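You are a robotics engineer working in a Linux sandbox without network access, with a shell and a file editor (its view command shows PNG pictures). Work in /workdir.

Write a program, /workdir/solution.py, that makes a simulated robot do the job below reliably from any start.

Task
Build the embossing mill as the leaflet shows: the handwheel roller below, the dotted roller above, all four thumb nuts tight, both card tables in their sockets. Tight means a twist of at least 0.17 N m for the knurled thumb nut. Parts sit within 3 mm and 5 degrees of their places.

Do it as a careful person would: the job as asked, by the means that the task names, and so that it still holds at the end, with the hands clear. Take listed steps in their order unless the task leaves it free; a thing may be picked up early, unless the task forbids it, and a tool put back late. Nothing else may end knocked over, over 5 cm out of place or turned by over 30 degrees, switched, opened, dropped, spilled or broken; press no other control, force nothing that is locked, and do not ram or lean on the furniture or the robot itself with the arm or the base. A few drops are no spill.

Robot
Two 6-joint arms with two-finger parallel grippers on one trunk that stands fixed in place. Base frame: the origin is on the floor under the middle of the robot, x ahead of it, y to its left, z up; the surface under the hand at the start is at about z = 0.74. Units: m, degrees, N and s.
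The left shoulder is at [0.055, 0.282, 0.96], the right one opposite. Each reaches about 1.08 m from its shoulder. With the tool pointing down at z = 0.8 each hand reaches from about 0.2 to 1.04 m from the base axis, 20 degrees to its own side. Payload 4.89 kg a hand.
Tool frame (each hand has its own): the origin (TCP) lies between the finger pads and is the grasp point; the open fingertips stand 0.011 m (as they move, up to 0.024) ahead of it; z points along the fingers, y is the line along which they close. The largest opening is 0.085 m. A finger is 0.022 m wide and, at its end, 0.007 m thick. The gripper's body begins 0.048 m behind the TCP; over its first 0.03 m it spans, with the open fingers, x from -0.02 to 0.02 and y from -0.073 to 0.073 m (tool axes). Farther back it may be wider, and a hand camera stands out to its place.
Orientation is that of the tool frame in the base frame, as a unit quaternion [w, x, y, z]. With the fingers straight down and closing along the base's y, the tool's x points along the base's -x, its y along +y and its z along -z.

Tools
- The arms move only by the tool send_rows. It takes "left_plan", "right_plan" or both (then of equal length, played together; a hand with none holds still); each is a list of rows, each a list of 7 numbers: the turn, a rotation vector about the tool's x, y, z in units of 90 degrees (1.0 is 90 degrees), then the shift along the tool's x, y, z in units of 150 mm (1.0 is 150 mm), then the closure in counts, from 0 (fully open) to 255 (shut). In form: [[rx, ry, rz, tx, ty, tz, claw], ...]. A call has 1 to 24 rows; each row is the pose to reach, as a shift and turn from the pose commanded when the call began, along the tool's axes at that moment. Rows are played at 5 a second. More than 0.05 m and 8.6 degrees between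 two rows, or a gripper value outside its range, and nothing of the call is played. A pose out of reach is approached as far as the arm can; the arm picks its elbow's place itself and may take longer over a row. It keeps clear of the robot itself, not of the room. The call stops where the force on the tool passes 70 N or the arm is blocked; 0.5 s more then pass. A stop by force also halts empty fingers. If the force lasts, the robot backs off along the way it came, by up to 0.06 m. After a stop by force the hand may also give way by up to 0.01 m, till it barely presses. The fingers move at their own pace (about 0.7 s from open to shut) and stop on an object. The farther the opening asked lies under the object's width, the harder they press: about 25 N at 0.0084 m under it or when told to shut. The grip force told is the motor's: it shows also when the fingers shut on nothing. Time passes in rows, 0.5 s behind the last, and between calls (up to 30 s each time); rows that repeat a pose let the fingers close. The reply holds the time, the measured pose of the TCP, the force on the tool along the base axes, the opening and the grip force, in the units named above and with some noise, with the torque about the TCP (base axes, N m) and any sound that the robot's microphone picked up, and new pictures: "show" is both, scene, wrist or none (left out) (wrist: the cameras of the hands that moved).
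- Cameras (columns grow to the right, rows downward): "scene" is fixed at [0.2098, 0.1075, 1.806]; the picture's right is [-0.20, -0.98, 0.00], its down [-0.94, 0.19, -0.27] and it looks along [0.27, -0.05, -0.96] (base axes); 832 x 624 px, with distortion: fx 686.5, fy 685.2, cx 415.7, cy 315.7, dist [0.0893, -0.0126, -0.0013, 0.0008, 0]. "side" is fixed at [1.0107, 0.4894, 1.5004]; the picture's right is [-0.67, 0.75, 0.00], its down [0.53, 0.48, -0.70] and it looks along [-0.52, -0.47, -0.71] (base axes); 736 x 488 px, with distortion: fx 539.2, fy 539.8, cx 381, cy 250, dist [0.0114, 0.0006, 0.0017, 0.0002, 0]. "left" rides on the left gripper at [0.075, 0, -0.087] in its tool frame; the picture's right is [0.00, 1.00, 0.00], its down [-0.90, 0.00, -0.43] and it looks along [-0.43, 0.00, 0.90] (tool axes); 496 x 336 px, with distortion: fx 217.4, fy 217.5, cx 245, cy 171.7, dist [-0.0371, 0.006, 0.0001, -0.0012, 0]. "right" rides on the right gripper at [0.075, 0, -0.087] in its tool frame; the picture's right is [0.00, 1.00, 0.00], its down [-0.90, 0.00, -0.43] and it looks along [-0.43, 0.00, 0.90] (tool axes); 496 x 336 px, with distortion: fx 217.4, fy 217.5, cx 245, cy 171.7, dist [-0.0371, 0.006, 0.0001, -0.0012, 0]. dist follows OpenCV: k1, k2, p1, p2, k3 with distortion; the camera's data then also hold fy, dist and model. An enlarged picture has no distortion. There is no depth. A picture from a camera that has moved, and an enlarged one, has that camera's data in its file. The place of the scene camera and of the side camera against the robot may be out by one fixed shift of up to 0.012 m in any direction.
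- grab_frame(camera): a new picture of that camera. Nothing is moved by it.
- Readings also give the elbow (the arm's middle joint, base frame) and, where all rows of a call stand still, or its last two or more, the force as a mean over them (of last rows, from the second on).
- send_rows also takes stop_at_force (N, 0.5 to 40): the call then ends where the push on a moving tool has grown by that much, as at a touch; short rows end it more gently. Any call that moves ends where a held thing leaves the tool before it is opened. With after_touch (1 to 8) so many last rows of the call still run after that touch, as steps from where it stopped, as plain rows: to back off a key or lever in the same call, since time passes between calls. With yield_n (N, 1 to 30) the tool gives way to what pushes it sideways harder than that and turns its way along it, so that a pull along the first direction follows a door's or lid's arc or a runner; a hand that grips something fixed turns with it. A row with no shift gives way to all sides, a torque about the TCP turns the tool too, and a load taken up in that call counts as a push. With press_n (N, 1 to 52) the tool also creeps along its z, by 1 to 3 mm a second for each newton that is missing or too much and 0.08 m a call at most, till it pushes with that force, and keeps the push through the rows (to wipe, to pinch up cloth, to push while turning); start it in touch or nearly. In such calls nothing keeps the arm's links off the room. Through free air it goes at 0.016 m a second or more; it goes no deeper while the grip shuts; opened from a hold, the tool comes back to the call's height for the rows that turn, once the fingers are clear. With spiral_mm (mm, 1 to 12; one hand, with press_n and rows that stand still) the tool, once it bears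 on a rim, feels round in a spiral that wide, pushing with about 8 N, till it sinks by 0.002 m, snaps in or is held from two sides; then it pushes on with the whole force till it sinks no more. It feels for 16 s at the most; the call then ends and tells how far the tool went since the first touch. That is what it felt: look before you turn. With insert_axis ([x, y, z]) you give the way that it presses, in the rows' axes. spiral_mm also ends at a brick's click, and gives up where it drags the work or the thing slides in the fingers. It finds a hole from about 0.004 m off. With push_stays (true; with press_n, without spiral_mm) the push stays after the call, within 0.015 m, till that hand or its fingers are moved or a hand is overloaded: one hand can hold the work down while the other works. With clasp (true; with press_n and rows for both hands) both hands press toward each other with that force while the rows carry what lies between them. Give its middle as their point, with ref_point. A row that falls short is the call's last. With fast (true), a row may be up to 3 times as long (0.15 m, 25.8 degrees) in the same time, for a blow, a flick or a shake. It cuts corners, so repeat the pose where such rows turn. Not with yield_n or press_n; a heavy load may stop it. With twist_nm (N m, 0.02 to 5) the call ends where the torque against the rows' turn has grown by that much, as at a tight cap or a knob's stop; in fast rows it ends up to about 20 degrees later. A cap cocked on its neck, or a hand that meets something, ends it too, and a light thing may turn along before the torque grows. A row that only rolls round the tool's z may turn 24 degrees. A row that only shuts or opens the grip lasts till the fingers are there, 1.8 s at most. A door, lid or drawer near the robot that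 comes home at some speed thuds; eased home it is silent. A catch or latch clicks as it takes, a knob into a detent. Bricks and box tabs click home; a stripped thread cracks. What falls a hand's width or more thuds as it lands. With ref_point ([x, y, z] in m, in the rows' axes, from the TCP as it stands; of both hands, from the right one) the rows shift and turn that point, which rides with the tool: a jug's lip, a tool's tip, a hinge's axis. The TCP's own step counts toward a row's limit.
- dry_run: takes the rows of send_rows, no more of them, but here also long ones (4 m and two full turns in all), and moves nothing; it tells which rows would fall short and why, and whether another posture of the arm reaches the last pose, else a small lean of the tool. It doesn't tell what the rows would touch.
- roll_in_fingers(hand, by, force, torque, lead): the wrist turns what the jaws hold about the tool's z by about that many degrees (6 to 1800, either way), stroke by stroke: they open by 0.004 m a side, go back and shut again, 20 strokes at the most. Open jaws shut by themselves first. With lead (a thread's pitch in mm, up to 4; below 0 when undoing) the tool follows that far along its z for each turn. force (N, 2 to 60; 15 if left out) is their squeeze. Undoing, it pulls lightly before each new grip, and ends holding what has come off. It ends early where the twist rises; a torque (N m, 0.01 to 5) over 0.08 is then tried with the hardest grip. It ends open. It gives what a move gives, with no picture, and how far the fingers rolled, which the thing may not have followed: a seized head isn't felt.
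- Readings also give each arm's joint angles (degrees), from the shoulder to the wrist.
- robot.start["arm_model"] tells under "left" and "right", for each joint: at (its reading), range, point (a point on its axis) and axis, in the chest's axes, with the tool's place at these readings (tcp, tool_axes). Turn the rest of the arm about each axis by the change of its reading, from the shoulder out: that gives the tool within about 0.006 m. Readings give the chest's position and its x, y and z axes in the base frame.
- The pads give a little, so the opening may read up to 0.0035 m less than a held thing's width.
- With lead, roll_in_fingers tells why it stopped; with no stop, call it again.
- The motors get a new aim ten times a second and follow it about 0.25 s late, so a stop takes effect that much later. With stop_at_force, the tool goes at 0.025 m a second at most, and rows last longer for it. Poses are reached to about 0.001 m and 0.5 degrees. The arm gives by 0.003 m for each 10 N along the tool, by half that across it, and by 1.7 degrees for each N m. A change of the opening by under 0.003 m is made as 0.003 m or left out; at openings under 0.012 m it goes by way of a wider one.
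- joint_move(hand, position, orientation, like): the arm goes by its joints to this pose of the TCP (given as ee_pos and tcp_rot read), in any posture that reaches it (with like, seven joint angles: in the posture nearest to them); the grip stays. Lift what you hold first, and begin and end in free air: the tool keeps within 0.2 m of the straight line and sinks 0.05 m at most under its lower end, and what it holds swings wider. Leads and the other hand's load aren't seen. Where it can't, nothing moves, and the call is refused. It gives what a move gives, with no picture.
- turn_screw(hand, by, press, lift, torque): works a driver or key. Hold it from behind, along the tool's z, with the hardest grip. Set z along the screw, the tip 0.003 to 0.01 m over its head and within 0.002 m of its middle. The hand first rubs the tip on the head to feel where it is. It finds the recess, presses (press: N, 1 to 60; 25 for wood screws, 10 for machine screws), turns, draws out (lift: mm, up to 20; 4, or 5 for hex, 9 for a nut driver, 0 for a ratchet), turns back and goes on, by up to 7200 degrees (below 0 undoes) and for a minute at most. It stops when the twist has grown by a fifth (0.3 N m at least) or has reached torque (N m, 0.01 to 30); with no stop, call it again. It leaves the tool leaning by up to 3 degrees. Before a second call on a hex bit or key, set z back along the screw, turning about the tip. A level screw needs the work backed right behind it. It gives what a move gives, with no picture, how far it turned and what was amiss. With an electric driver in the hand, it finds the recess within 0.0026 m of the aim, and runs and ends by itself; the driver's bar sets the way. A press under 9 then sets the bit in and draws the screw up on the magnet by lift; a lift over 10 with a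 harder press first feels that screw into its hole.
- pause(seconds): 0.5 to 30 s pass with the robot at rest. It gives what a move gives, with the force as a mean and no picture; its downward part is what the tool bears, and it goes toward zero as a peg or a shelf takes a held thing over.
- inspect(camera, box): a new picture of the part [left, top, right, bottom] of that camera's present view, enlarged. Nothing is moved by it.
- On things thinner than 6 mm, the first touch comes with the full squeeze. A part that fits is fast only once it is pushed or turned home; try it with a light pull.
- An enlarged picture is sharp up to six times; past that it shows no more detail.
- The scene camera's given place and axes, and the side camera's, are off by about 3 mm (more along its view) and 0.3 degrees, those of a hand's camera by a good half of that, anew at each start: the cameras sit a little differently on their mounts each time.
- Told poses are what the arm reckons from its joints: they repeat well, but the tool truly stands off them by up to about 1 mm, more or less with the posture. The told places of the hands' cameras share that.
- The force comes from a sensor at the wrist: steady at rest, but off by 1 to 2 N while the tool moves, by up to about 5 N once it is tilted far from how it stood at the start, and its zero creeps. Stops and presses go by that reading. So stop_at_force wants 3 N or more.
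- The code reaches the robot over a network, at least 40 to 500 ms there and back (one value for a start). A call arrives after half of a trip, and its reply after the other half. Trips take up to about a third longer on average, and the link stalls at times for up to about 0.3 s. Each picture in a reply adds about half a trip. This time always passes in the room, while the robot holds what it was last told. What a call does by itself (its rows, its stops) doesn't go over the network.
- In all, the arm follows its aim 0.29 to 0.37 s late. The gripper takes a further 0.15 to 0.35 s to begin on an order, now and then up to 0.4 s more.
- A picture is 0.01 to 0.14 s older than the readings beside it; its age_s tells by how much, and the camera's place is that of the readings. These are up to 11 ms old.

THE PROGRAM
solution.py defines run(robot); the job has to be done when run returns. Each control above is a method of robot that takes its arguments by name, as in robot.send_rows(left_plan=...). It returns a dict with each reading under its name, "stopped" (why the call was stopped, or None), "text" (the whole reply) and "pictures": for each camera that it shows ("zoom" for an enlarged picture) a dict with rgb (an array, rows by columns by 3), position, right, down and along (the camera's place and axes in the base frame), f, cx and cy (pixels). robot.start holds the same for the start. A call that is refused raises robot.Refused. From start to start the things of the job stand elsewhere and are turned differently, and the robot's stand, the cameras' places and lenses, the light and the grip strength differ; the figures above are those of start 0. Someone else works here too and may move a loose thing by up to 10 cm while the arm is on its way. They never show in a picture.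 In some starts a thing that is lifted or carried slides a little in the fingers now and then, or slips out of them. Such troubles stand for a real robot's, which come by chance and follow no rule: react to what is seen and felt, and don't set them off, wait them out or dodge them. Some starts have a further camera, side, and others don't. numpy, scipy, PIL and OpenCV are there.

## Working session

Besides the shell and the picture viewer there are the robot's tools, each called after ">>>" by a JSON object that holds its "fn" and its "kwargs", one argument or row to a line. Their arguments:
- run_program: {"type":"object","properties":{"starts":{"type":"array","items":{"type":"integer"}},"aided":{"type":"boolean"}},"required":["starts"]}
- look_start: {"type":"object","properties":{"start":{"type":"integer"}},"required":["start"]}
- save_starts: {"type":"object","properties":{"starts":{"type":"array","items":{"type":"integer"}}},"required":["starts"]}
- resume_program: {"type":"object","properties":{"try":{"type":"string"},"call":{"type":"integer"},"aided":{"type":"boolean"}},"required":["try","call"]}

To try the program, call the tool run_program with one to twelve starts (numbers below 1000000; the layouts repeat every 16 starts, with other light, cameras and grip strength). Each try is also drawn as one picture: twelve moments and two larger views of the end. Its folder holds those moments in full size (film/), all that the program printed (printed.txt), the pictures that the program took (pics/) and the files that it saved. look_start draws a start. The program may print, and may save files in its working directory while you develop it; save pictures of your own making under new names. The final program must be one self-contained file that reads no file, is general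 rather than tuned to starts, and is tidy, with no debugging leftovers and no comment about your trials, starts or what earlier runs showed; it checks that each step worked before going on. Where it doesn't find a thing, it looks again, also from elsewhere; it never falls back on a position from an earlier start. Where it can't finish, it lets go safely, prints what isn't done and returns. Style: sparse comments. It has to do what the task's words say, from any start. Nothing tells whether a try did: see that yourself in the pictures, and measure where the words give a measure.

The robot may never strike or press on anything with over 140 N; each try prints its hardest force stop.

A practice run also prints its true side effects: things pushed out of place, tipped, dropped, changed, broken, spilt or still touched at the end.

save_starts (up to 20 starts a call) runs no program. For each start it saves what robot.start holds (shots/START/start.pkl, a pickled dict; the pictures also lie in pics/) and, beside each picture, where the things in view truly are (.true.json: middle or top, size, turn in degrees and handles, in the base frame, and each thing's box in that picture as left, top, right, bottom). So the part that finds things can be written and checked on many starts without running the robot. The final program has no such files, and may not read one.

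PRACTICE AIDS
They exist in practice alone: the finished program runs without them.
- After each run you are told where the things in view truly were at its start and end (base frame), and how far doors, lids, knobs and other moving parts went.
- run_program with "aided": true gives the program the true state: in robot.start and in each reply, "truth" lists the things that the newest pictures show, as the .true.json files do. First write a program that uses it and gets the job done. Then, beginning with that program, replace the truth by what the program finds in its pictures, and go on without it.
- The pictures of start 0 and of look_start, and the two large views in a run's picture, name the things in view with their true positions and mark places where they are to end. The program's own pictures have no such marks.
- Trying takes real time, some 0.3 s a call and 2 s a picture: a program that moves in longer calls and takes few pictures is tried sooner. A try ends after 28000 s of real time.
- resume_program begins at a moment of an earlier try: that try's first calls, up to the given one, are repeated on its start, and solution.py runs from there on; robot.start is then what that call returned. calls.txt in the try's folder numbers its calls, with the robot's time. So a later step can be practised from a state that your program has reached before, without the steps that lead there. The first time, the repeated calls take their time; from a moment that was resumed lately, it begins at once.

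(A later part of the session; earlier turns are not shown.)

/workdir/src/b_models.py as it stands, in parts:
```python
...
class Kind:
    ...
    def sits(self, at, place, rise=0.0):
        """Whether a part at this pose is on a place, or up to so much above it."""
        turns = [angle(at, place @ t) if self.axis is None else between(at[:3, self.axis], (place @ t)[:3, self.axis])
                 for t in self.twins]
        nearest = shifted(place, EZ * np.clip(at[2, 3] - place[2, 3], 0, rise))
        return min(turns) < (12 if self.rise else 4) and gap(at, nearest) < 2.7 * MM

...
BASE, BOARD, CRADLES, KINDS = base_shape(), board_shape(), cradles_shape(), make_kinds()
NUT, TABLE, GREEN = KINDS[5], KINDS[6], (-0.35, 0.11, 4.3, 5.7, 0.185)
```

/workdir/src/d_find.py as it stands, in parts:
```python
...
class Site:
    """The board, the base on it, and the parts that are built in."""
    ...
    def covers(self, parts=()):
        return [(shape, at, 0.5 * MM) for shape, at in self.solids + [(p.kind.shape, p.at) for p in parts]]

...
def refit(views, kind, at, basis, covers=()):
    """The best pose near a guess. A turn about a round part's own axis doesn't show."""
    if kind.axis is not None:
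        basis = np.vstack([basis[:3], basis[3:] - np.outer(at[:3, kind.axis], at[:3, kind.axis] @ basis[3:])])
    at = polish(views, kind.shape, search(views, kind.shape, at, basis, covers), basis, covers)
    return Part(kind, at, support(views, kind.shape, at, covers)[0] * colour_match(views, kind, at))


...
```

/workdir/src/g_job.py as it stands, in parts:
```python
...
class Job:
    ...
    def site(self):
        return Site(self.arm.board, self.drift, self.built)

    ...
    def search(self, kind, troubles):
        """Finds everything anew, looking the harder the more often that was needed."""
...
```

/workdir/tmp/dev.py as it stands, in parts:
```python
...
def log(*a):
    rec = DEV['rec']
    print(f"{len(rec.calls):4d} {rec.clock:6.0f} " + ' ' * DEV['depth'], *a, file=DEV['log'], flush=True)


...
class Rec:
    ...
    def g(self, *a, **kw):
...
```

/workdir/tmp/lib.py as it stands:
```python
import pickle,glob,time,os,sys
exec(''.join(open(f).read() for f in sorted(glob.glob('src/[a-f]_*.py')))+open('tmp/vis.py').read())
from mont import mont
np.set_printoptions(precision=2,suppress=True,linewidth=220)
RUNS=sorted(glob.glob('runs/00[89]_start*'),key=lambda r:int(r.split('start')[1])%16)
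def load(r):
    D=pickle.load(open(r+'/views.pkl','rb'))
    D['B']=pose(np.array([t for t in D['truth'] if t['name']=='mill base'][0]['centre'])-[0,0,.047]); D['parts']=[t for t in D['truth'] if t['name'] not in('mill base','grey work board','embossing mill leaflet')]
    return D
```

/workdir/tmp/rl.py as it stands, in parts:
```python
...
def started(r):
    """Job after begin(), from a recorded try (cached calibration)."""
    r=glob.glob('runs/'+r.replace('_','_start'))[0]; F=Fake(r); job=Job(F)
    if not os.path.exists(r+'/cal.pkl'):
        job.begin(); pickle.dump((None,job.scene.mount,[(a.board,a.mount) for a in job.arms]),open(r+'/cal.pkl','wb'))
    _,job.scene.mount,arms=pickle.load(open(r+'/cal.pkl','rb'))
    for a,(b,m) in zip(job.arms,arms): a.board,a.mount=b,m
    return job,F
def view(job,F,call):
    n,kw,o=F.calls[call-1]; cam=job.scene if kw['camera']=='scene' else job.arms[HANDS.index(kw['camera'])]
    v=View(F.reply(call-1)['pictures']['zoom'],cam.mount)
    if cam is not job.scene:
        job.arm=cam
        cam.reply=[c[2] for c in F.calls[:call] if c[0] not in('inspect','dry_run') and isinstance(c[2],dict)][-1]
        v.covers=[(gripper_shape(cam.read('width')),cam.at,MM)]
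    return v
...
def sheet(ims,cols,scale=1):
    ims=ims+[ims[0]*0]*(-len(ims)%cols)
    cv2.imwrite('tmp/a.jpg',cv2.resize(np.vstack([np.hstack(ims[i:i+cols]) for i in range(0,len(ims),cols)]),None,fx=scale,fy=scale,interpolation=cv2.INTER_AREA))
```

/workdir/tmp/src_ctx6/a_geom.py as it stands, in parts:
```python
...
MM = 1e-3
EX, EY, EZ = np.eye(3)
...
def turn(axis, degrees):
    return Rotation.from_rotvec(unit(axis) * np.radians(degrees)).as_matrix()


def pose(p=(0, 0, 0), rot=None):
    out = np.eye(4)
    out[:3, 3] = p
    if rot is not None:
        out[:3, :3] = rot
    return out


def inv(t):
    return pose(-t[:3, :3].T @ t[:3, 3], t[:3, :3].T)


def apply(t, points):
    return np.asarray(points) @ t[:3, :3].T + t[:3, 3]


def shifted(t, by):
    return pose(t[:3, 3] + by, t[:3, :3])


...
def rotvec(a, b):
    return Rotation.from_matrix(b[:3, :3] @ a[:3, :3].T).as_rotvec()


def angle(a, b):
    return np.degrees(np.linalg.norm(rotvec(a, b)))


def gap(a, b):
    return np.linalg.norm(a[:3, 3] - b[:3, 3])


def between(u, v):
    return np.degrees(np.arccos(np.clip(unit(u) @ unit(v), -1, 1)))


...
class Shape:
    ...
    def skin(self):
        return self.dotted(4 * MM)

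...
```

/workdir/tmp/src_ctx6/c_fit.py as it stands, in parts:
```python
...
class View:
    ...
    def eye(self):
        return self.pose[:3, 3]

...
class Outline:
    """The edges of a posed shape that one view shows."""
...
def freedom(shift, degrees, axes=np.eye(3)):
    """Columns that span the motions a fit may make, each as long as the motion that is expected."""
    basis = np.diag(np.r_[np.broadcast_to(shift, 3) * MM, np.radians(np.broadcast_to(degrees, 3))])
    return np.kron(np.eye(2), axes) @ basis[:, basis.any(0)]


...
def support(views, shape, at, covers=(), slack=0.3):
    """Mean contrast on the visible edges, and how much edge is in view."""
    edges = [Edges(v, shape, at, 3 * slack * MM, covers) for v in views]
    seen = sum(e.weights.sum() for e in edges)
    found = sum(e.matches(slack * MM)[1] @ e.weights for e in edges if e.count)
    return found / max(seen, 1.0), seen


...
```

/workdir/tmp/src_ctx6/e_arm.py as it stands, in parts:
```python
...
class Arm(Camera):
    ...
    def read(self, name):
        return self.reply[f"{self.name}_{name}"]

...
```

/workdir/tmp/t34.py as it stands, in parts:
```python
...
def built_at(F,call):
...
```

View /workdir/tmp/a.jpg

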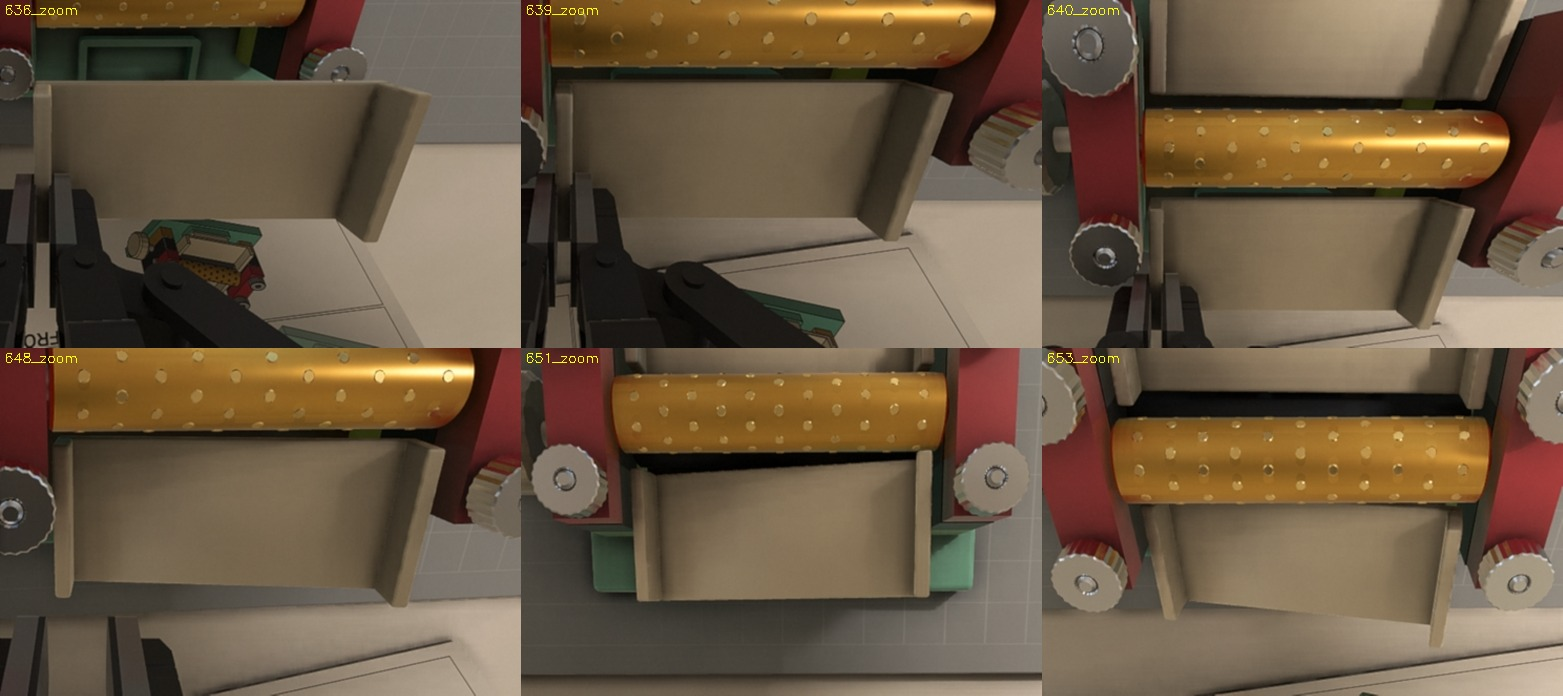

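```bash
cd /workdir && grep "^ *587 .*fit feel" runs/019_start212/log.txt; cat > tmp/t37.py <<'E'
"""in-hand fits of the logged inserts, old and new freedom"""
exec(open('tmp/rl.py').read())
def inserts(r):
    job,F=started(r); L=open(F.r+'/log.txt').read().split('\n'); cur=None
    for i,l in enumerate(L):
        m=re.match(r' *(\d+) +\d+ +pick <(.*?) \[',l)
        if m: cur=dict(kind=[k for k in KINDS if k.name==m.group(2)][0],looks=[],press=0)
        m=re.match(r' *(\d+) +\d+ +held \[(.*?)\] \[(.*?)\]',l)
        if m: cur['looks'].append((int(m.group(1)),pose(np.array(m.group(2).split(),float)*MM,Rotation.from_rotvec(np.radians(np.array(m.group(3).split(),float))).as_matrix())))
        if 'press_n' in l: cur['press']+=1
        if '= lower True' in l: yield job,F,cur
for r in sys.argv[2:]:
    for job,F,c in inserts(r):
        k=c['kind']
        if not k.name.startswith(sys.argv[1]): continue
        h=c['looks'][0][1]; g=min(k.grasps,key=lambda g:gap(inv(g.at),h)*1000+angle(inv(g.at),h)); nom=inv(g.at); held=nom; out=''
        for call,old in c['looks'][:2]:
            v=[view(job,F,call)]; T=job.arm.at; at=T@held; ax=T[:3,:3]
            calm=refit(v,k,at,freedom((.7,.4,.25),(0,.7,0),ax)); slid=[refit(v,k,at,freedom((4,.4,4),(0,6,0),ax)) for _ in range(3)]
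            f=max(slid+[calm],key=lambda f:f.score*(1.2 if f is calm else 1)); held=inv(T)@f.at
            low=np.array([0,0,k.skin[:,2].min()])
            d=lambda a:'%5.1f%5.1f%5.1f |%5.1f%5.1f%5.1f'%(*(apply(a,low)-apply(nom,low))*1000,*np.degrees(rotvec(nom,a)))
            out+=f"  old{d(old)} s{support(v,k.shape,T@old)[0]:.2f} new{d(held)} s{f.score:.2f}"
        print(r[-3:],c['press'],out,flush=True)
E
R=$(ls runs | grep "^019" | sed 's/start//'); python3 tmp/t37.py card $R 017_179 017_182 017_183 017_190 | head -30
```

```text
 587   1226        fit feel_load s0.51 d[ 0.3 -1.2 -0.5] a1.5
 587   1226        fit feel_load s0.60 d[ 1.3 -0.8 -2.3] a2.8
 587   1226        fit feel_load s0.59 d[ 1.2 -0.8 -2.2] a2.8
 587   1226        fit feel_load s0.59 d[ 1.3 -0.8 -2.3] a2.8
200 0   old  0.3 -0.2 -0.8 | -0.2  0.8  0.2 s0.56 new -0.3 -1.2  0.2 |  0.0  0.6 -0.0 s0.45  old  0.5  0.2 -1.1 |  0.4  0.8  0.7 s0.49 new  0.5  0.3 -1.1 | -0.0  0.6 -0.0 s0.50
200 0   old  0.4 -0.7 -0.4 |  0.4  0.8  0.4 s0.55 new  0.6 -0.3 -0.8 | -0.0  0.6  0.0 s0.51  old -0.2 -0.7 -0.3 |  0.3  0.4  0.1 s0.53 new -0.1 -0.4 -0.6 | -0.0  0.5  0.0 s0.51
202 0   old  0.7 -0.1 -0.3 | -0.3  0.9 -0.3 s0.45 new -0.4 -0.3  0.2 | -0.0 -1.0  0.0 s0.42  old  1.2 -0.5 -0.7 |  0.1  1.0 -0.2 s0.49 new  0.1 -0.4  0.4 | -0.0 -0.3  0.0 s0.47
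202 0   old -0.0 -0.3 -0.9 |  0.3  0.4  0.1 s0.75 new  0.1 -0.1 -1.2 | -0.0  0.5  0.0 s0.72  old -0.1 -0.0 -0.7 |  0.1  0.4  0.1 s0.66 new -0.2 -0.0 -0.6 | -0.0  0.4 -0.0 s0.67
205 0   old -0.7  0.6 -0.7 | -0.0 -1.5 -0.1 s0.45 new -0.7  0.6 -0.7 |  0.0 -1.5  0.0 s0.49  old -0.2  0.2 -0.7 | -0.5 -1.0 -0.4 s0.51 new -0.6  0.7 -0.3 |  0.0 -1.7  0.0 s0.48
205 0   old -0.9  0.5 -0.8 | -0.3  0.3 -0.4 s0.65 new -0.7  0.3 -1.1 |  0.0  0.2 -0.0 s0.64  old -0.6 -0.1 -0.9 |  0.3  0.3 -0.2 s0.73 new -0.9  0.3 -0.4 | -0.0  0.2 -0.0 s0.67
206 0   old -0.5 -0.1  0.3 | -0.2  0.2 -0.3 s0.65 new -0.4 -0.3  0.1 |  0.0  0.2  0.0 s0.65  old -0.1  0.2  0.1 | -0.9  0.4 -0.8 s0.55 new -0.1  0.1  0.0 |  0.0  0.4  0.0 s0.55
206 0   old -0.1 -0.2  0.5 |  0.5  0.9  0.4 s0.52 new  0.3  0.4 -0.0 |  0.0  1.3  0.0 s0.56  old  0.3 -0.4  0.3 |  0.4  0.4  0.3 s0.63 new  0.5  0.1 -0.1 |  0.0  0.6  0.0 s0.64
208 0   old -0.4  0.2 -0.8 | -0.3  0.3  0.1 s0.70 new -0.6 -0.0 -0.5 | -0.0  0.3  0.0 s0.70  old -0.3  0.2 -1.1 | -0.1  0.1  0.2 s0.77 new -0.2  0.3 -1.2 | -0.0  0.0 -0.0 s0.76
208 0   old -1.1  0.2 -0.2 |  0.5  0.2 -0.2 s0.57 new -1.3  0.2  0.0 | -0.0  0.1 -0.0 s0.55  old -0.5 -0.5 -0.6 |  0.6  0.2 -0.1 s0.55 new -0.8 -0.3 -0.1 |  0.0  0.2 -0.0 s0.54
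210 0   old  1.0 -1.1  0.1 |  0.1  1.2 -0.3 s0.46 new  0.7 -0.8  0.4 | -0.0  1.0  0.0 s0.43  old  0.8 -0.7  0.1 | -0.1  1.0 -0.2 s0.59 new  0.8 -0.9  0.0 | -0.0  0.9  0.0 s0.57
210 0   old  0.8  0.2 -0.1 | -0.5  0.8 -0.5 s0.59 new  1.0 -0.5 -0.8 |  0.0 -0.1 -0.0 s0.54  old  0.5  0.2 -0.2 | -0.5  0.6 -0.4 s0.57 new  0.8 -0.1 -0.5 | -0.0  0.6 -0.0 s0.58
212 0   old -0.6  0.6  0.7 | -0.8 -0.2 -0.4 s0.53 new -0.2  0.2  0.3 |  0.0  0.5  0.0 s0.49  old  0.0  0.6  0.7 | -0.8  0.1 -0.7 s0.55 new  0.3  0.1  0.2 | -0.0  0.1  0.0 s0.55
212 1   old -0.0 -0.7 -0.1 |  0.3 -0.5  0.1 s0.39 new -2.6 -1.5  1.8 |  0.0 -3.8  0.0 s0.48  old -0.7 -2.5  0.4 |  1.4 -1.5  0.3 s0.46 new -2.5 -1.5  2.0 |  0.0 -3.3  0.0 s0.59
214 0   old  0.7 -0.1  0.6 |  0.3  0.7  0.1 s0.64 new  0.7  0.1  0.4 |  0.0  0.6 -0.0 s0.66  old  0.7 -0.2  1.4 |  0.3  0.4  0.2 s0.68 new  0.7  0.0  1.2 | -0.0  0.4 -0.0 s0.68
214 1   old -0.2  0.2  0.0 |  0.5 -0.8  0.0 s0.57 new -0.4  0.4  0.4 | -0.0 -0.9 -0.0 s0.55  old -0.5  0.3 -0.3 |  0.6 -0.8  0.1 s0.54 new -0.5  0.2 -0.2 |  0.0 -0.8 -0.0 s0.64
179 0   old  0.0  0.2  0.8 |  0.2  1.0  0.2 s0.67 new  0.1  0.4  0.6 |  0.0  1.0  0.0 s0.65  old  0.0  0.4  1.2 |  0.1  1.0  0.2 s0.64 new  0.1  0.5  1.1 | -0.0  1.0  0.0 s0.63
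179 1   old  0.0  0.2  0.3 |  0.4  1.0  0.1 s0.58 new -0.0 -0.1  0.2 |  0.0  0.9  0.0 s0.58  old -0.0  0.3  0.4 |  0.1  0.9 -0.1 s0.68 new  0.0  0.2  0.3 |  0.0  0.9  0.0 s0.68
182 0   old  0.6  0.2 -0.4 |  0.5  0.1 -0.1 s0.63 new  0.4  0.5  0.0 |  0.0  0.2  0.0 s0.64  old  0.7 -0.1 -0.8 |  0.6  0.2 -0.1 s0.63 new  0.4  0.3 -0.3 |  0.0  0.1 -0.0 s0.62
182 0   old -0.0 -0.0  0.0 |  0.1 -0.8  0.0 s0.53 new -0.1  0.1  0.3 | -0.0 -0.9 -0.0 s0.56  old -0.2 -0.4 -0.6 |  0.2 -1.3  0.4 s0.57 new -0.4 -0.1 -0.2 | -0.0 -1.3  0.0 s0.55
183 0   old -1.2 -0.7 -0.9 |  0.4  0.2  0.1 s0.52 new -1.4 -0.4 -0.5 |  0.0  0.1  0.0 s0.52  old -2.6 -1.2  0.1 |  0.5 -3.6 -0.1 s0.52 new -2.8 -0.8  0.5 |  0.0 -3.9  0.0 s0.51
183 0   old  0.5 -0.2 -0.3 | -0.1  0.8  0.2 s0.61 new  0.4 -0.5 -0.0 |  0.0  0.6 -0.0 s0.56  old  0.9 -0.1 -0.2 |  0.2  0.6  0.4 s0.58 new  1.0 -0.1 -0.3 |  0.0  0.5 -0.0 s0.55
190 0   old -0.3 -0.7 -0.4 |  0.6  0.4  0.1 s0.60 new -0.7 -0.2  0.4 | -0.0  0.5  0.0 s0.57  old  0.0 -1.0 -0.2 |  0.9  0.5  0.2 s0.62 new -0.3 -0.5  0.6 | -0.0  0.6  0.0 s0.62
190 1   old  0.2  0.1  0.6 |  0.4  0.4  0.2 s0.54 new  0.3  0.5  0.3 |  0.0  0.4 -0.0 s0.52  old  0.1  0.3  1.0 |  0.4  0.3  0.3 s0.58 new  0.4  0.7  0.6 |  0.0  0.4 -0.0 s0.51
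```

```bash
cd /workdir && cat > tmp/t38.py <<'E'
exec(open('tmp/rl.py').read())
job,F=started('019_212'); v=view(job,F,587); T=job.arm.at; k=TABLE
h=pose(np.array([14.2,53.4,35.5])*MM,Rotation.from_rotvec(np.radians([-179.7,-.1,-.8])).as_matrix())
nom=inv(min(k.grasps,key=lambda g:gap(inv(g.at),h)*1000+angle(inv(g.at),h)).at); ax=T[:3,:3]
f=max([refit([v],k,T@nom,freedom((4,.4,4),(0,6,0),ax)) for _ in range(4)],key=lambda f:f.score)
ims=[]
for at in (T@nom,f.at):
    im=cv2.resize(np.clip(v.rgb[...,::-1]*1.4,0,255).astype(np.uint8),None,fx=2.2,fy=2.2,interpolation=cv2.INTER_CUBIC)
    for q in Outline(v,k.shape,at).pixels: cv2.circle(im,tuple(np.rint((q+.5)*2.2-.5).astype(int)),1,(0,255,0),-1)
    ims.append(im[120:600])
    print(support([v],k.shape,at),(inv(T)@at)[:3,3]*1000)
sheet(ims,1,1.3)
E
python3 tmp/t38.py; grep "base \[" runs/019_start212/log.txt
```

```text
(np.float64(0.35631836675251904), np.float64(218.87010711616736)) [14.   54.   35.56]
(np.float64(0.5959388116331223), np.float64(233.4990440198507)) [12.88 52.54 37.65]
  36     57     base [532.4  41.3 749.1] 0.05 mount [ 0.6 -0.4  1.1]
  36     57     base [532.1  39.6 748.8] 0.03 mount [ 1.4  1.1 -1.3]
```

View /workdir/tmp/a.jpg

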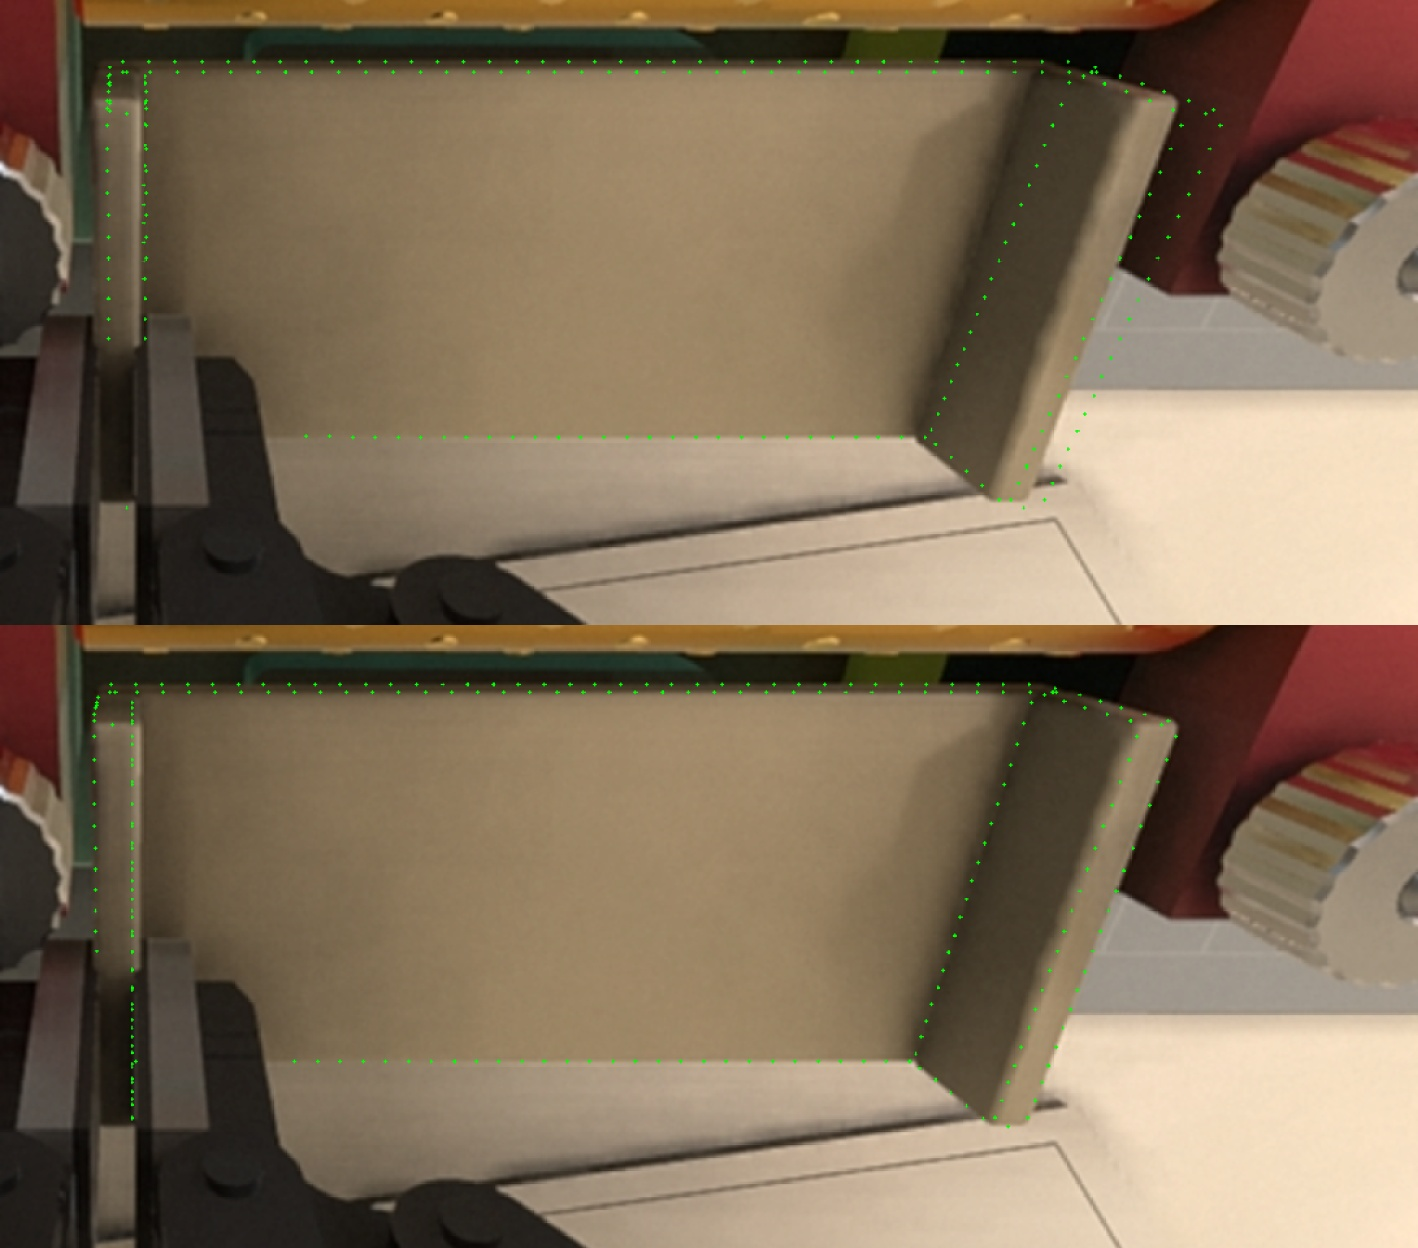

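```bash
cd /workdir && R=$(ls runs | grep "^019" | sed 's/start//'); (for k in lower bearing hand; do echo $k; python3 tmp/t37.py $k $R; done > tmp/o1 2>&1 & for k in spacer thumb dotted; do echo $k; python3 tmp/t37.py $k $R; done > tmp/o2 2>&1; wait); cat tmp/o1 tmp/o2 | awk '{if(NF<3)print; else {n=split($0,a,"old"); print a[1], a[n]}}' | sed 's/  */ /g' | head -110
```

```text
lower
200 1 -0.7 -0.1 -0.3 | 0.2 -0.3 0.1 s0.78 new -0.8 -0.0 -0.2 | 0.0 -0.3 0.0 s0.79
200 1 -0.2 -0.9 0.1 | 0.3 -0.3 -0.1 s0.80 new -0.2 -0.9 0.2 | 0.0 -0.4 0.0 s0.81
202 1 -0.2 0.0 -0.8 | -0.6 -0.1 -0.3 s0.83 new -0.3 -0.3 -0.7 | 0.0 -0.1 0.0 s0.81
202 1 0.2 0.1 -1.1 | 0.3 -0.4 -0.5 s0.73 new 0.2 0.0 -1.2 | 0.0 -0.4 0.0 s0.74
205 1 -0.2 -0.5 -0.3 | 0.6 0.2 0.0 s0.83 new -0.2 -0.3 -0.2 | -0.0 0.1 0.0 s0.82
205 1 0.6 0.2 0.1 | 0.1 0.2 0.1 s0.80 new 0.8 0.3 0.0 | 0.0 0.3 0.0 s0.83
206 1 0.9 -0.7 -0.5 | 0.5 0.0 -0.1 s0.81 new 1.0 -0.6 -0.6 | -0.0 0.1 -0.0 s0.82
206 1 -0.5 0.6 -0.3 | 0.0 0.4 -0.1 s0.81 new -0.4 0.6 -0.4 | 0.0 0.5 -0.0 s0.80
208 1 0.3 -0.1 0.3 | -0.1 -0.2 0.2 s0.80 new 0.2 -0.0 0.3 | 0.0 -0.2 0.0 s0.80
208 1 0.1 -0.3 -0.1 | -0.3 -0.0 0.1 s0.81 new 0.1 -0.3 -0.3 | 0.0 0.1 -0.0 s0.80
210 1 -0.3 0.2 0.6 | 0.1 -0.3 0.1 s0.79 new -0.2 0.3 0.4 | 0.0 -0.2 0.0 s0.78
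210 1 0.2 -0.6 -0.2 | -0.0 0.2 -0.0 s0.76 new 0.1 -0.6 -0.1 | 0.0 0.1 -0.0 s0.76
212 1 -0.3 0.4 -0.7 | -0.0 -0.3 -0.3 s0.79 new -0.2 0.3 -0.7 | -0.0 -0.2 0.0 s0.80
212 1 0.6 -0.8 0.0 | -0.1 0.1 -0.1 s0.74 new 0.6 -0.9 -0.1 | -0.0 0.2 -0.0 s0.78
214 1 -0.4 0.1 1.3 | 0.3 -2.5 0.1 s0.82 new -0.4 0.3 1.3 | 0.0 -2.5 0.0 s0.82
214 1 0.3 0.5 -0.9 | -0.4 -0.2 -0.1 s0.82 new 0.2 0.3 -0.8 | -0.0 -0.3 0.0 s0.83
bearing
200 1 0.5 -0.4 -0.0 | 0.7 0.6 0.5 s0.80 new 0.5 -0.3 -0.0 | -0.0 0.6 -0.0 s0.79
200 1 -0.9 -0.1 -0.0 | 0.0 -0.3 -0.3 s0.85 new -0.8 -0.1 -0.1 | -0.0 -0.0 0.0 s0.78
202 2 1.7 0.4 -0.8 | -0.1 0.5 0.3 s0.81 new 1.9 0.5 -1.0 | -0.0 0.6 -0.0 s0.81
202 1 0.3 0.7 0.6 | 0.2 0.0 -0.0 s0.84 new 0.2 0.8 0.6 | -0.0 0.1 0.0 s0.83
205 1 -0.5 0.4 0.1 | -0.1 0.0 -0.4 s0.81 new -0.5 0.4 0.2 | 0.0 0.1 0.0 s0.76
205 1 -0.9 -0.5 0.1 | 0.2 0.2 -0.2 s0.85 new -0.9 -0.5 0.2 | 0.0 0.3 0.0 s0.77
206 2 0.6 -0.3 -0.3 | 0.1 -0.2 -0.0 s0.82 new 0.6 -0.3 -0.3 | -0.0 -0.1 -0.0 s0.84
206 1 -1.0 -0.1 -0.6 | 0.2 0.1 -0.0 s0.93 new -0.8 -0.1 -0.9 | 0.0 0.2 0.0 s0.56
208 1 -0.4 0.2 -0.5 | 0.0 0.2 -0.0 s0.86 new -0.4 0.3 -0.4 | 0.0 0.3 -0.0 s0.86
208 1 0.5 -0.5 0.3 | 0.3 0.6 0.4 s0.83 new 0.4 -0.5 0.3 | -0.0 0.5 0.0 s0.83
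210 1 1.0 0.1 -0.4 | -0.9 0.2 -0.4 s0.82 new 0.9 -0.0 -0.3 | 0.0 0.2 0.0 s0.76
210 1 0.5 -0.8 0.3 | -0.0 0.1 -0.1 s0.74 new 0.5 -0.8 0.4 | 0.0 0.1 -0.0 s0.75
212 1 0.6 0.3 0.7 | -0.7 0.3 -0.1 s0.76 new 0.6 0.2 0.7 | -0.0 0.3 -0.0 s0.70
212 1 -0.1 -0.2 0.4 | 0.0 0.5 0.3 s0.81 new -0.2 -0.1 0.4 | -0.0 0.5 -0.0 s0.77
214 1 0.4 0.0 -1.0 | -0.0 -0.3 0.0 s0.85 new 0.4 0.0 -1.0 | -0.0 -0.3 -0.0 s0.87
214 1 -0.5 -0.6 1.5 | -0.5 -0.4 -0.5 s0.86 new -0.4 -0.7 1.5 | 0.0 -0.4 0.0 s0.86
hand
200 0 0.0 -0.2 0.2 | 0.2 1.4 -0.1 s0.43 new -0.1 -0.2 -0.2 | -0.0 1.0 0.0 s0.43
202 1 1.0 1.2 -2.0 | 0.3 0.8 -0.6 s0.63 new 1.3 0.6 -0.1 | 0.0 1.5 -0.0 s0.60
205 1 0.3 -0.9 -0.3 | 0.2 1.5 0.2 s0.63 new 0.2 -0.6 -0.4 | 0.0 1.3 0.0 s0.61
206 1 -0.2 -0.4 -0.4 | 0.0 0.7 -0.1 s0.59 new -0.3 -0.5 -1.3 | 0.0 0.4 0.0 s0.58
208 0 -0.6 -0.9 0.6 | 0.5 1.4 0.5 s0.74 new -1.9 -0.2 0.6 | 0.0 -0.4 -0.0 s0.66
210 0 0.4 0.8 0.2 | -0.1 -1.0 0.0 s0.52 new 0.2 0.9 0.3 | -0.0 -1.4 -0.0 s0.49
212 2 3.8 -0.2 -0.6 | 0.2 2.4 -0.0 s0.40 new 4.1 -0.0 0.5 | 0.0 3.3 0.0 s0.36
214 1 0.9 -0.4 -1.8 | 0.4 0.4 -0.0 s0.57 new 1.4 -0.3 -0.9 | 0.0 1.1 0.0 s0.60
spacer
200 1 -0.4 -0.0 -0.1 | 0.1 0.5 -0.1 s0.83 new -0.4 -0.0 -0.1 | 0.0 0.5 -0.0 s0.81
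200 3 0.3 0.0 -0.9 | 0.4 0.6 0.2 s0.82 new 0.4 0.2 -1.0 | 0.0 0.5 0.0 s0.82
202 1 -0.1 0.1 -0.2 | -0.7 -0.3 -0.2 s0.76 new -0.1 -0.2 -0.3 | -0.0 -0.2 -0.0 s0.76
202 2 1.2 -0.2 0.8 | -0.1 0.2 -0.2 s0.76 new 1.2 -0.2 0.8 | 0.0 0.2 -0.0 s0.76
205 1 -0.1 0.7 -0.1 | 0.1 0.5 -0.0 s0.77 new -0.2 0.7 0.0 | -0.0 0.6 -0.0 s0.76
205 1 0.7 0.3 0.2 | 0.1 0.6 -0.2 s0.79 new 0.7 0.4 0.3 | -0.0 0.7 -0.0 s0.75
206 2 0.9 0.5 -0.2 | 0.2 -0.0 0.1 s0.86 new 0.8 0.6 -0.2 | -0.0 -0.0 -0.0 s0.86
206 1 0.4 -0.3 -0.1 | -0.3 0.1 0.0 s0.81 new 0.4 -0.4 -0.0 | -0.0 0.1 -0.0 s0.79
208 1 0.1 -0.7 0.7 | -0.1 0.4 0.3 s0.79 new 0.0 -0.7 0.7 | -0.0 0.3 -0.0 s0.73
208 1 0.3 0.2 -0.1 | 0.0 0.7 0.3 s0.79 new 0.1 0.3 -0.0 | -0.0 0.7 0.0 s0.75
210 1 0.6 -0.2 0.5 | 0.0 0.3 -0.2 s0.80 new 0.6 -0.2 0.5 | 0.0 0.3 -0.0 s0.76
210 1 -0.2 0.1 -0.5 | -0.6 -0.6 -0.6 s0.90 new -0.6 -0.1 -0.1 | 0.0 -1.5 -0.0 s0.88
212 1 -0.5 -0.2 1.4 | -0.3 0.7 -0.0 s0.72 new -0.6 -0.3 1.4 | 0.0 0.8 0.0 s0.76
212 2 0.4 0.3 0.9 | -0.1 3.2 -0.0 s0.84 new 0.4 0.3 0.9 | -0.0 3.2 -0.0 s0.84
214 1 -0.5 -0.8 -0.6 | 0.3 0.0 -0.0 s0.79 new -0.5 -0.6 -0.6 | -0.0 0.1 -0.0 s0.75
214 1 0.5 0.1 -0.5 | -0.7 0.2 -0.1 s0.81 new 0.4 -0.2 -0.4 | 0.0 0.2 -0.0 s0.78
thumb
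200 0 -0.1 -1.1 0.3 | 0.5 -2.0 -0.0 s0.81 new -0.2 -1.0 0.4 | -0.0 -2.0 -0.0 s0.82
200 1 0.3 0.2 -1.8 | -0.4 0.7 -0.1 s0.82 new 0.1 0.2 -1.5 | 0.0 0.6 -0.0 s0.83
200 0 -0.3 0.4 0.1 | 0.4 2.2 0.0 s0.82 new -0.4 0.4 0.1 | -0.0 2.2 -0.0 s0.81
200 0 -0.2 0.4 0.3 | -0.7 -1.7 -0.1 s0.82 new -0.2 0.2 0.3 | 0.0 -1.7 0.0 s0.82
202 0 -0.8 -0.3 -0.0 | 0.5 1.3 -0.2 s0.86 new -0.9 -0.2 0.1 | 0.0 1.3 -0.0 s0.87
202 0 -0.3 0.0 -0.3 | -1.1 -3.2 0.6 s0.83 new -0.2 -0.2 -0.3 | -0.0 -3.2 0.0 s0.83
202 0 0.2 0.6 -0.9 | -1.9 -1.9 0.1 s0.76 new -0.4 0.2 0.2 | -0.0 -1.5 0.0 s0.74
202 1 -0.2 0.3 -0.6 | 0.1 1.1 -0.0 s0.78 new -0.1 0.4 -0.8 | 0.0 1.1 -0.0 s0.78
205 0 -0.8 -0.2 -0.5 | -0.8 -1.1 0.2 s0.83 new -0.9 -0.3 -0.4 | -0.0 -1.1 -0.0 s0.84
205 0 -0.7 -0.6 1.1 | 0.1 -0.6 -0.3 s0.80 new -0.8 -0.6 1.2 | -0.0 -0.4 0.0 s0.80
205 0 1.9 0.0 0.6 | 1.6 5.8 0.2 s0.81 new 1.7 0.3 0.7 | 0.0 5.5 -0.0 s0.78
205 0 -0.1 0.0 -0.7 | -0.4 1.1 0.3 s0.80 new -0.2 -0.1 -0.6 | -0.0 0.9 -0.0 s0.81
206 0 0.0 -1.0 -0.6 | 0.9 2.7 0.0 s0.84 new 0.0 -0.8 -0.7 | -0.0 2.7 0.0 s0.84
206 0 0.1 -0.9 -0.4 | -0.5 -2.0 0.2 s0.82 new 0.0 -1.0 -0.4 | -0.0 -2.0 0.0 s0.83
206 0 0.5 -0.3 0.2 | 0.3 2.5 -0.1 s0.82 new 0.4 -0.3 0.3 | -0.0 2.5 -0.0 s0.84
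206 0 0.3 0.8 -0.2 | 0.0 2.8 0.2 s0.85 new 0.3 0.8 -0.2 | 0.0 2.8 -0.0 s0.85
208 0 -0.4 -0.2 0.0 | 0.0 -1.5 0.2 s0.82 new -0.6 -0.2 0.2 | 0.0 -1.6 -0.0 s0.83
208 0 1.0 0.1 0.6 | 0.2 2.4 0.6 s0.79 new 0.9 0.1 0.5 | 0.0 2.4 -0.0 s0.81
208 0 0.7 -0.4 -0.5 | 0.8 -1.3 -0.1 s0.79 new 0.4 -0.2 -0.3 | -0.0 -1.4 0.0 s0.80
208 0 0.7 0.0 -0.5 | 0.3 -0.2 -0.3 s0.78 new 0.6 0.1 -0.4 | -0.0 -0.2 0.0 s0.78
210 0 -0.5 -0.3 1.0 | -0.7 -1.5 0.0 s0.78 new -0.5 -0.5 1.0 | 0.0 -1.2 0.0 s0.79
210 0 0.9 -0.1 -1.0 | 0.9 0.7 0.1 s0.85 new 1.1 0.1 -1.2 | 0.0 0.9 0.0 s0.86
210 0 0.4 0.0 -0.9 | 0.5 0.9 0.0 s0.87 new 0.4 0.1 -0.9 | 0.0 0.9 0.0 s0.86
210 0 -0.1 -1.2 0.4 | 2.7 1.4 0.4 s0.81 new -0.4 -0.6 0.7 | 0.0 1.2 -0.0 s0.79
212 0 0.6 -0.7 0.4 | -1.0 2.8 -0.4 s0.78 new 0.9 -0.9 -0.0 | 0.0 3.3 -0.0 s0.82
212 0 -0.8 -1.0 0.3 | 0.2 -2.0 0.0 s0.80 new -1.0 -1.0 0.3 | 0.0 -2.1 0.0 s0.83
212 0 -0.6 0.4 -0.0 | -0.7 -3.0 0.0 s0.80 new -0.6 0.3 -0.0 | 0.0 -2.9 0.0 s0.81
212 1 -0.8 0.1 0.4 | 1.0 -2.7 0.2 s0.82 new -0.9 0.3 0.4 | 0.0 -2.6 0.0 s0.81
214 0 -0.2 0.4 0.8 | -0.8 -0.1 0.1 s0.79 new 0.0 0.2 0.5 | 0.0 0.0 -0.0 s0.80
214 0 -0.8 0.2 -0.1 | -0.4 -0.9 0.1 s0.83 new -0.8 0.2 -0.1 | -0.0 -0.9 -0.0 s0.83
214 0 0.2 0.0 0.4 | 1.5 1.4 -0.1 s0.81 new 0.3 0.4 0.2 | -0.0 1.5 -0.0 s0.81
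214 0 -1.4 -0.1 -0.6 | 0.8 -3.2 -0.3 s0.83 new -1.3 0.1 -0.7 | 0.0 -3.1 -0.0 s0.82
dotted
200 0 0.4 0.1 -1.1 | -0.5 1.7 -0.1 s0.62 new -0.0 -0.1 -3.1 | -0.0 0.4 -0.0 s0.66
202 1 0.8 0.1 -3.2 | 0.2 1.5 -0.2 s0.69 new 0.9 -0.0 -2.9 | 0.0 1.7 -0.0 s0.63
205 0 0.8 0.3 -1.1 | -0.0 1.1 0.0 s0.70 new 0.8 0.4 -1.7 | -0.0 0.8 0.0 s0.68
206 0 1.2 -0.1 -1.2 | -0.5 1.3 0.1 s0.75 new 1.2 -0.1 -0.8 | 0.0 1.6 -0.0 s0.74
208 1 1.4 0.2 -0.7 | -0.3 1.9 0.4 s0.67 new 1.1 0.5 -2.0 | 0.0 1.1 -0.0 s0.73
210 0 1.2 -0.1 -1.2 | -0.0 1.9 0.2 s0.75 new 1.2 0.1 -0.4 | 0.0 2.1 0.0 s0.71
212 1 1.0 0.3 -1.9 | -0.2 2.1 0.1 s0.62 new 1.1 0.4 -1.8 | -0.0 2.2 -0.0 s0.64
214 0 1.0 0.2 -1.2 | 0.0 1.3 -0.0 s0.78 new 1.0 0.2 -1.2 | 0.0 1.3 -0.0 s0.71
```

```bash
cd /workdir && cat > tmp/t39.py <<'E'
"""narrow against wide fits in the logged checks"""
exec(open('tmp/t34.py').read().split("if __name__")[0])
for r in sys.argv[1:]:
    job,F=started(r); L=open(F.r+'/log.txt').read().split('\n'); drift=np.eye(4); line=r[-3:]
    for i,l in enumerate(L):
        m=re.match(r' *\d+ +\d+ +drift \[(.*?)\] (\S+)',l)
        if m: drift=pose([*np.array(m.group(1).split(),float)*MM,0],turn(EZ,float(m.group(2))))
        m=re.match(r' *(\d+) +\d+ +seen_in_place (.*?) \[([^\]]*)\]',l)
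        if m: c0=int(m.group(1)); k=[k for k in KINDS if k.name==m.group(2)][0]; p=np.array(m.group(3).split(),float)*MM
        m=re.match(r' *(\d+) +\d+ +fit seen_in_place',l)
        if m:
            c=int(m.group(1)); cs=[j+1 for j in range(c0,c) if F.calls[j][0]=='inspect']; c0=c
            vs=[view(job,F,j) for j in cs]; site=Site(job.arm.board,drift,built_at(F,c-1)); place=site.base@pose(p); cov=site.covers()
            n=refit(vs,k,place,freedom((.5,.5,1),.4),cov); w=max((refit(vs,k,shifted(place,EZ*.003),freedom((2,2,4),(5,5,2)),cov) for _ in range(3)),key=lambda f:f.score)
            ok=lambda f:'' if k.sits(f.at,place) else f'X({gap(f.at,place)*1000:.0f},{between(f.at[:3,k.axis or 2],place[:3,k.axis or 2]):.0f})'
            line+=f" {k.name[:2]}{'*'*(len(vs)-1)}{n.score*100:.0f}{ok(n)}/{w.score*100:.0f}{ok(w)}"
    print(line,flush=True)
E
R=($(ls runs | grep "^019" | sed 's/start//')); (python3 tmp/t39.py ${R[@]:0:4} > tmp/o1 2>&1 & python3 tmp/t39.py ${R[@]:4} > tmp/o2 2>&1; wait); cat tmp/o1 tmp/o2 | head -20; python3 - <<'E'
import re,glob,numpy as np
out={}
for f in glob.glob('/workdir/runs/01[79]*/log.txt'):
    z=None
    for l in open(f):
        m=re.search(r' pick <(.*?) \[',l)
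        if m: k=m.group(1)
        m=re.search(r' - send .* z\[(.*?)\] h',l)
        if m: z=np.array(m.group(1).split(),float)
        if re.search(r'\d +lower \d',l): z0=z
        if '= lower True' in l: out.setdefault(k,[]).append(round(float(np.linalg.norm(z-z0)),1))
for k,v in out.items(): print(k,len(v),sorted(v)[-8:])
E
```

```text
200 lo84/82 lo81/82 ha62/63 sp85/85 sp80/80 do68/68 be82/82 be66/66 th63/65 th67/68 th62/62 th66/66 ca54/54 ca69/65
202 lo86/86 lo82/83 ha69/69 sp82/82 sp76/77 do65X(3,1)/64X(3,1) be76/75 be89/90 th65/67 th70/70 th62/63 th72/72 ca54/59 ca74/74
205 lo84/85 lo83/83 ha69/70 sp77/78 sp84/83 do62/62 be54X(3,0)/79X(3,0) be*76X(3,0)/76X(3,0) be83/84 th76/77 th73/73 th62/63 th59/60 ca56/62 ca67/67
206 lo84/85 lo80/80 ha61X(3,0)/66 ha*55/56 sp75/75 sp77/77 do75/76 be81/80 be89/89 th68/69 th62/62 th70/69 th64/67 ca56/56 ca51/58
208 lo87/88 lo87/86 ha73/73 sp78/78 sp78/78 do71/68 be84/83 be91/91 th64/63 th68/68 th70/70 th73/73 ca70/74 ca62/62
210 lo84/85 lo80/81 ha62/62 sp78/78 sp79/80 do73/73 be80/81 be72/73 th68/68 th65/67 th62/60 th64/64 ca46X(3,1)/56 ca57/57 ca*61/62
212 lo78/81 lo80/82 ha56/56 sp73/73 sp71/70 do62/63 be75/76 be74/74 th68/70 th64/65 th54/55X(3,4) th57/60 ca51/52 ca27/48X(5,10) ca*47/53X(4,11)
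214 lo85/85 lo86/85 ha64/65 sp83/83 sp76/77X(3,0) do65/68 be85/85 be61/61 th67/69 th71/72 th69/69 th70/71 ca62/70 ca71/71
lower block 32 [0.5, 0.5, 0.6, 0.6, 0.6, 0.7, 0.7, 0.7]
handwheel roller 16 [0.6, 0.6, 0.6, 0.8, 1.0, 1.3, 1.4, 2.2]
spacer block 32 [0.5, 0.5, 0.5, 0.5, 0.5, 0.6, 1.0, 5.0]
dotted roller 16 [0.5, 0.5, 0.5, 0.6, 0.6, 0.9, 1.6, 1.7]
bearing cap 32 [0.6, 0.6, 0.7, 0.9, 1.0, 1.1, 1.2, 1.3]
thumb nut 63 [0.2, 0.2, 0.2, 0.2, 0.8, 0.9, 1.0, 1.0]
card table 26 [0.2, 0.2, 0.2, 0.4, 0.5, 1.2, 2.1, 5.2]
```

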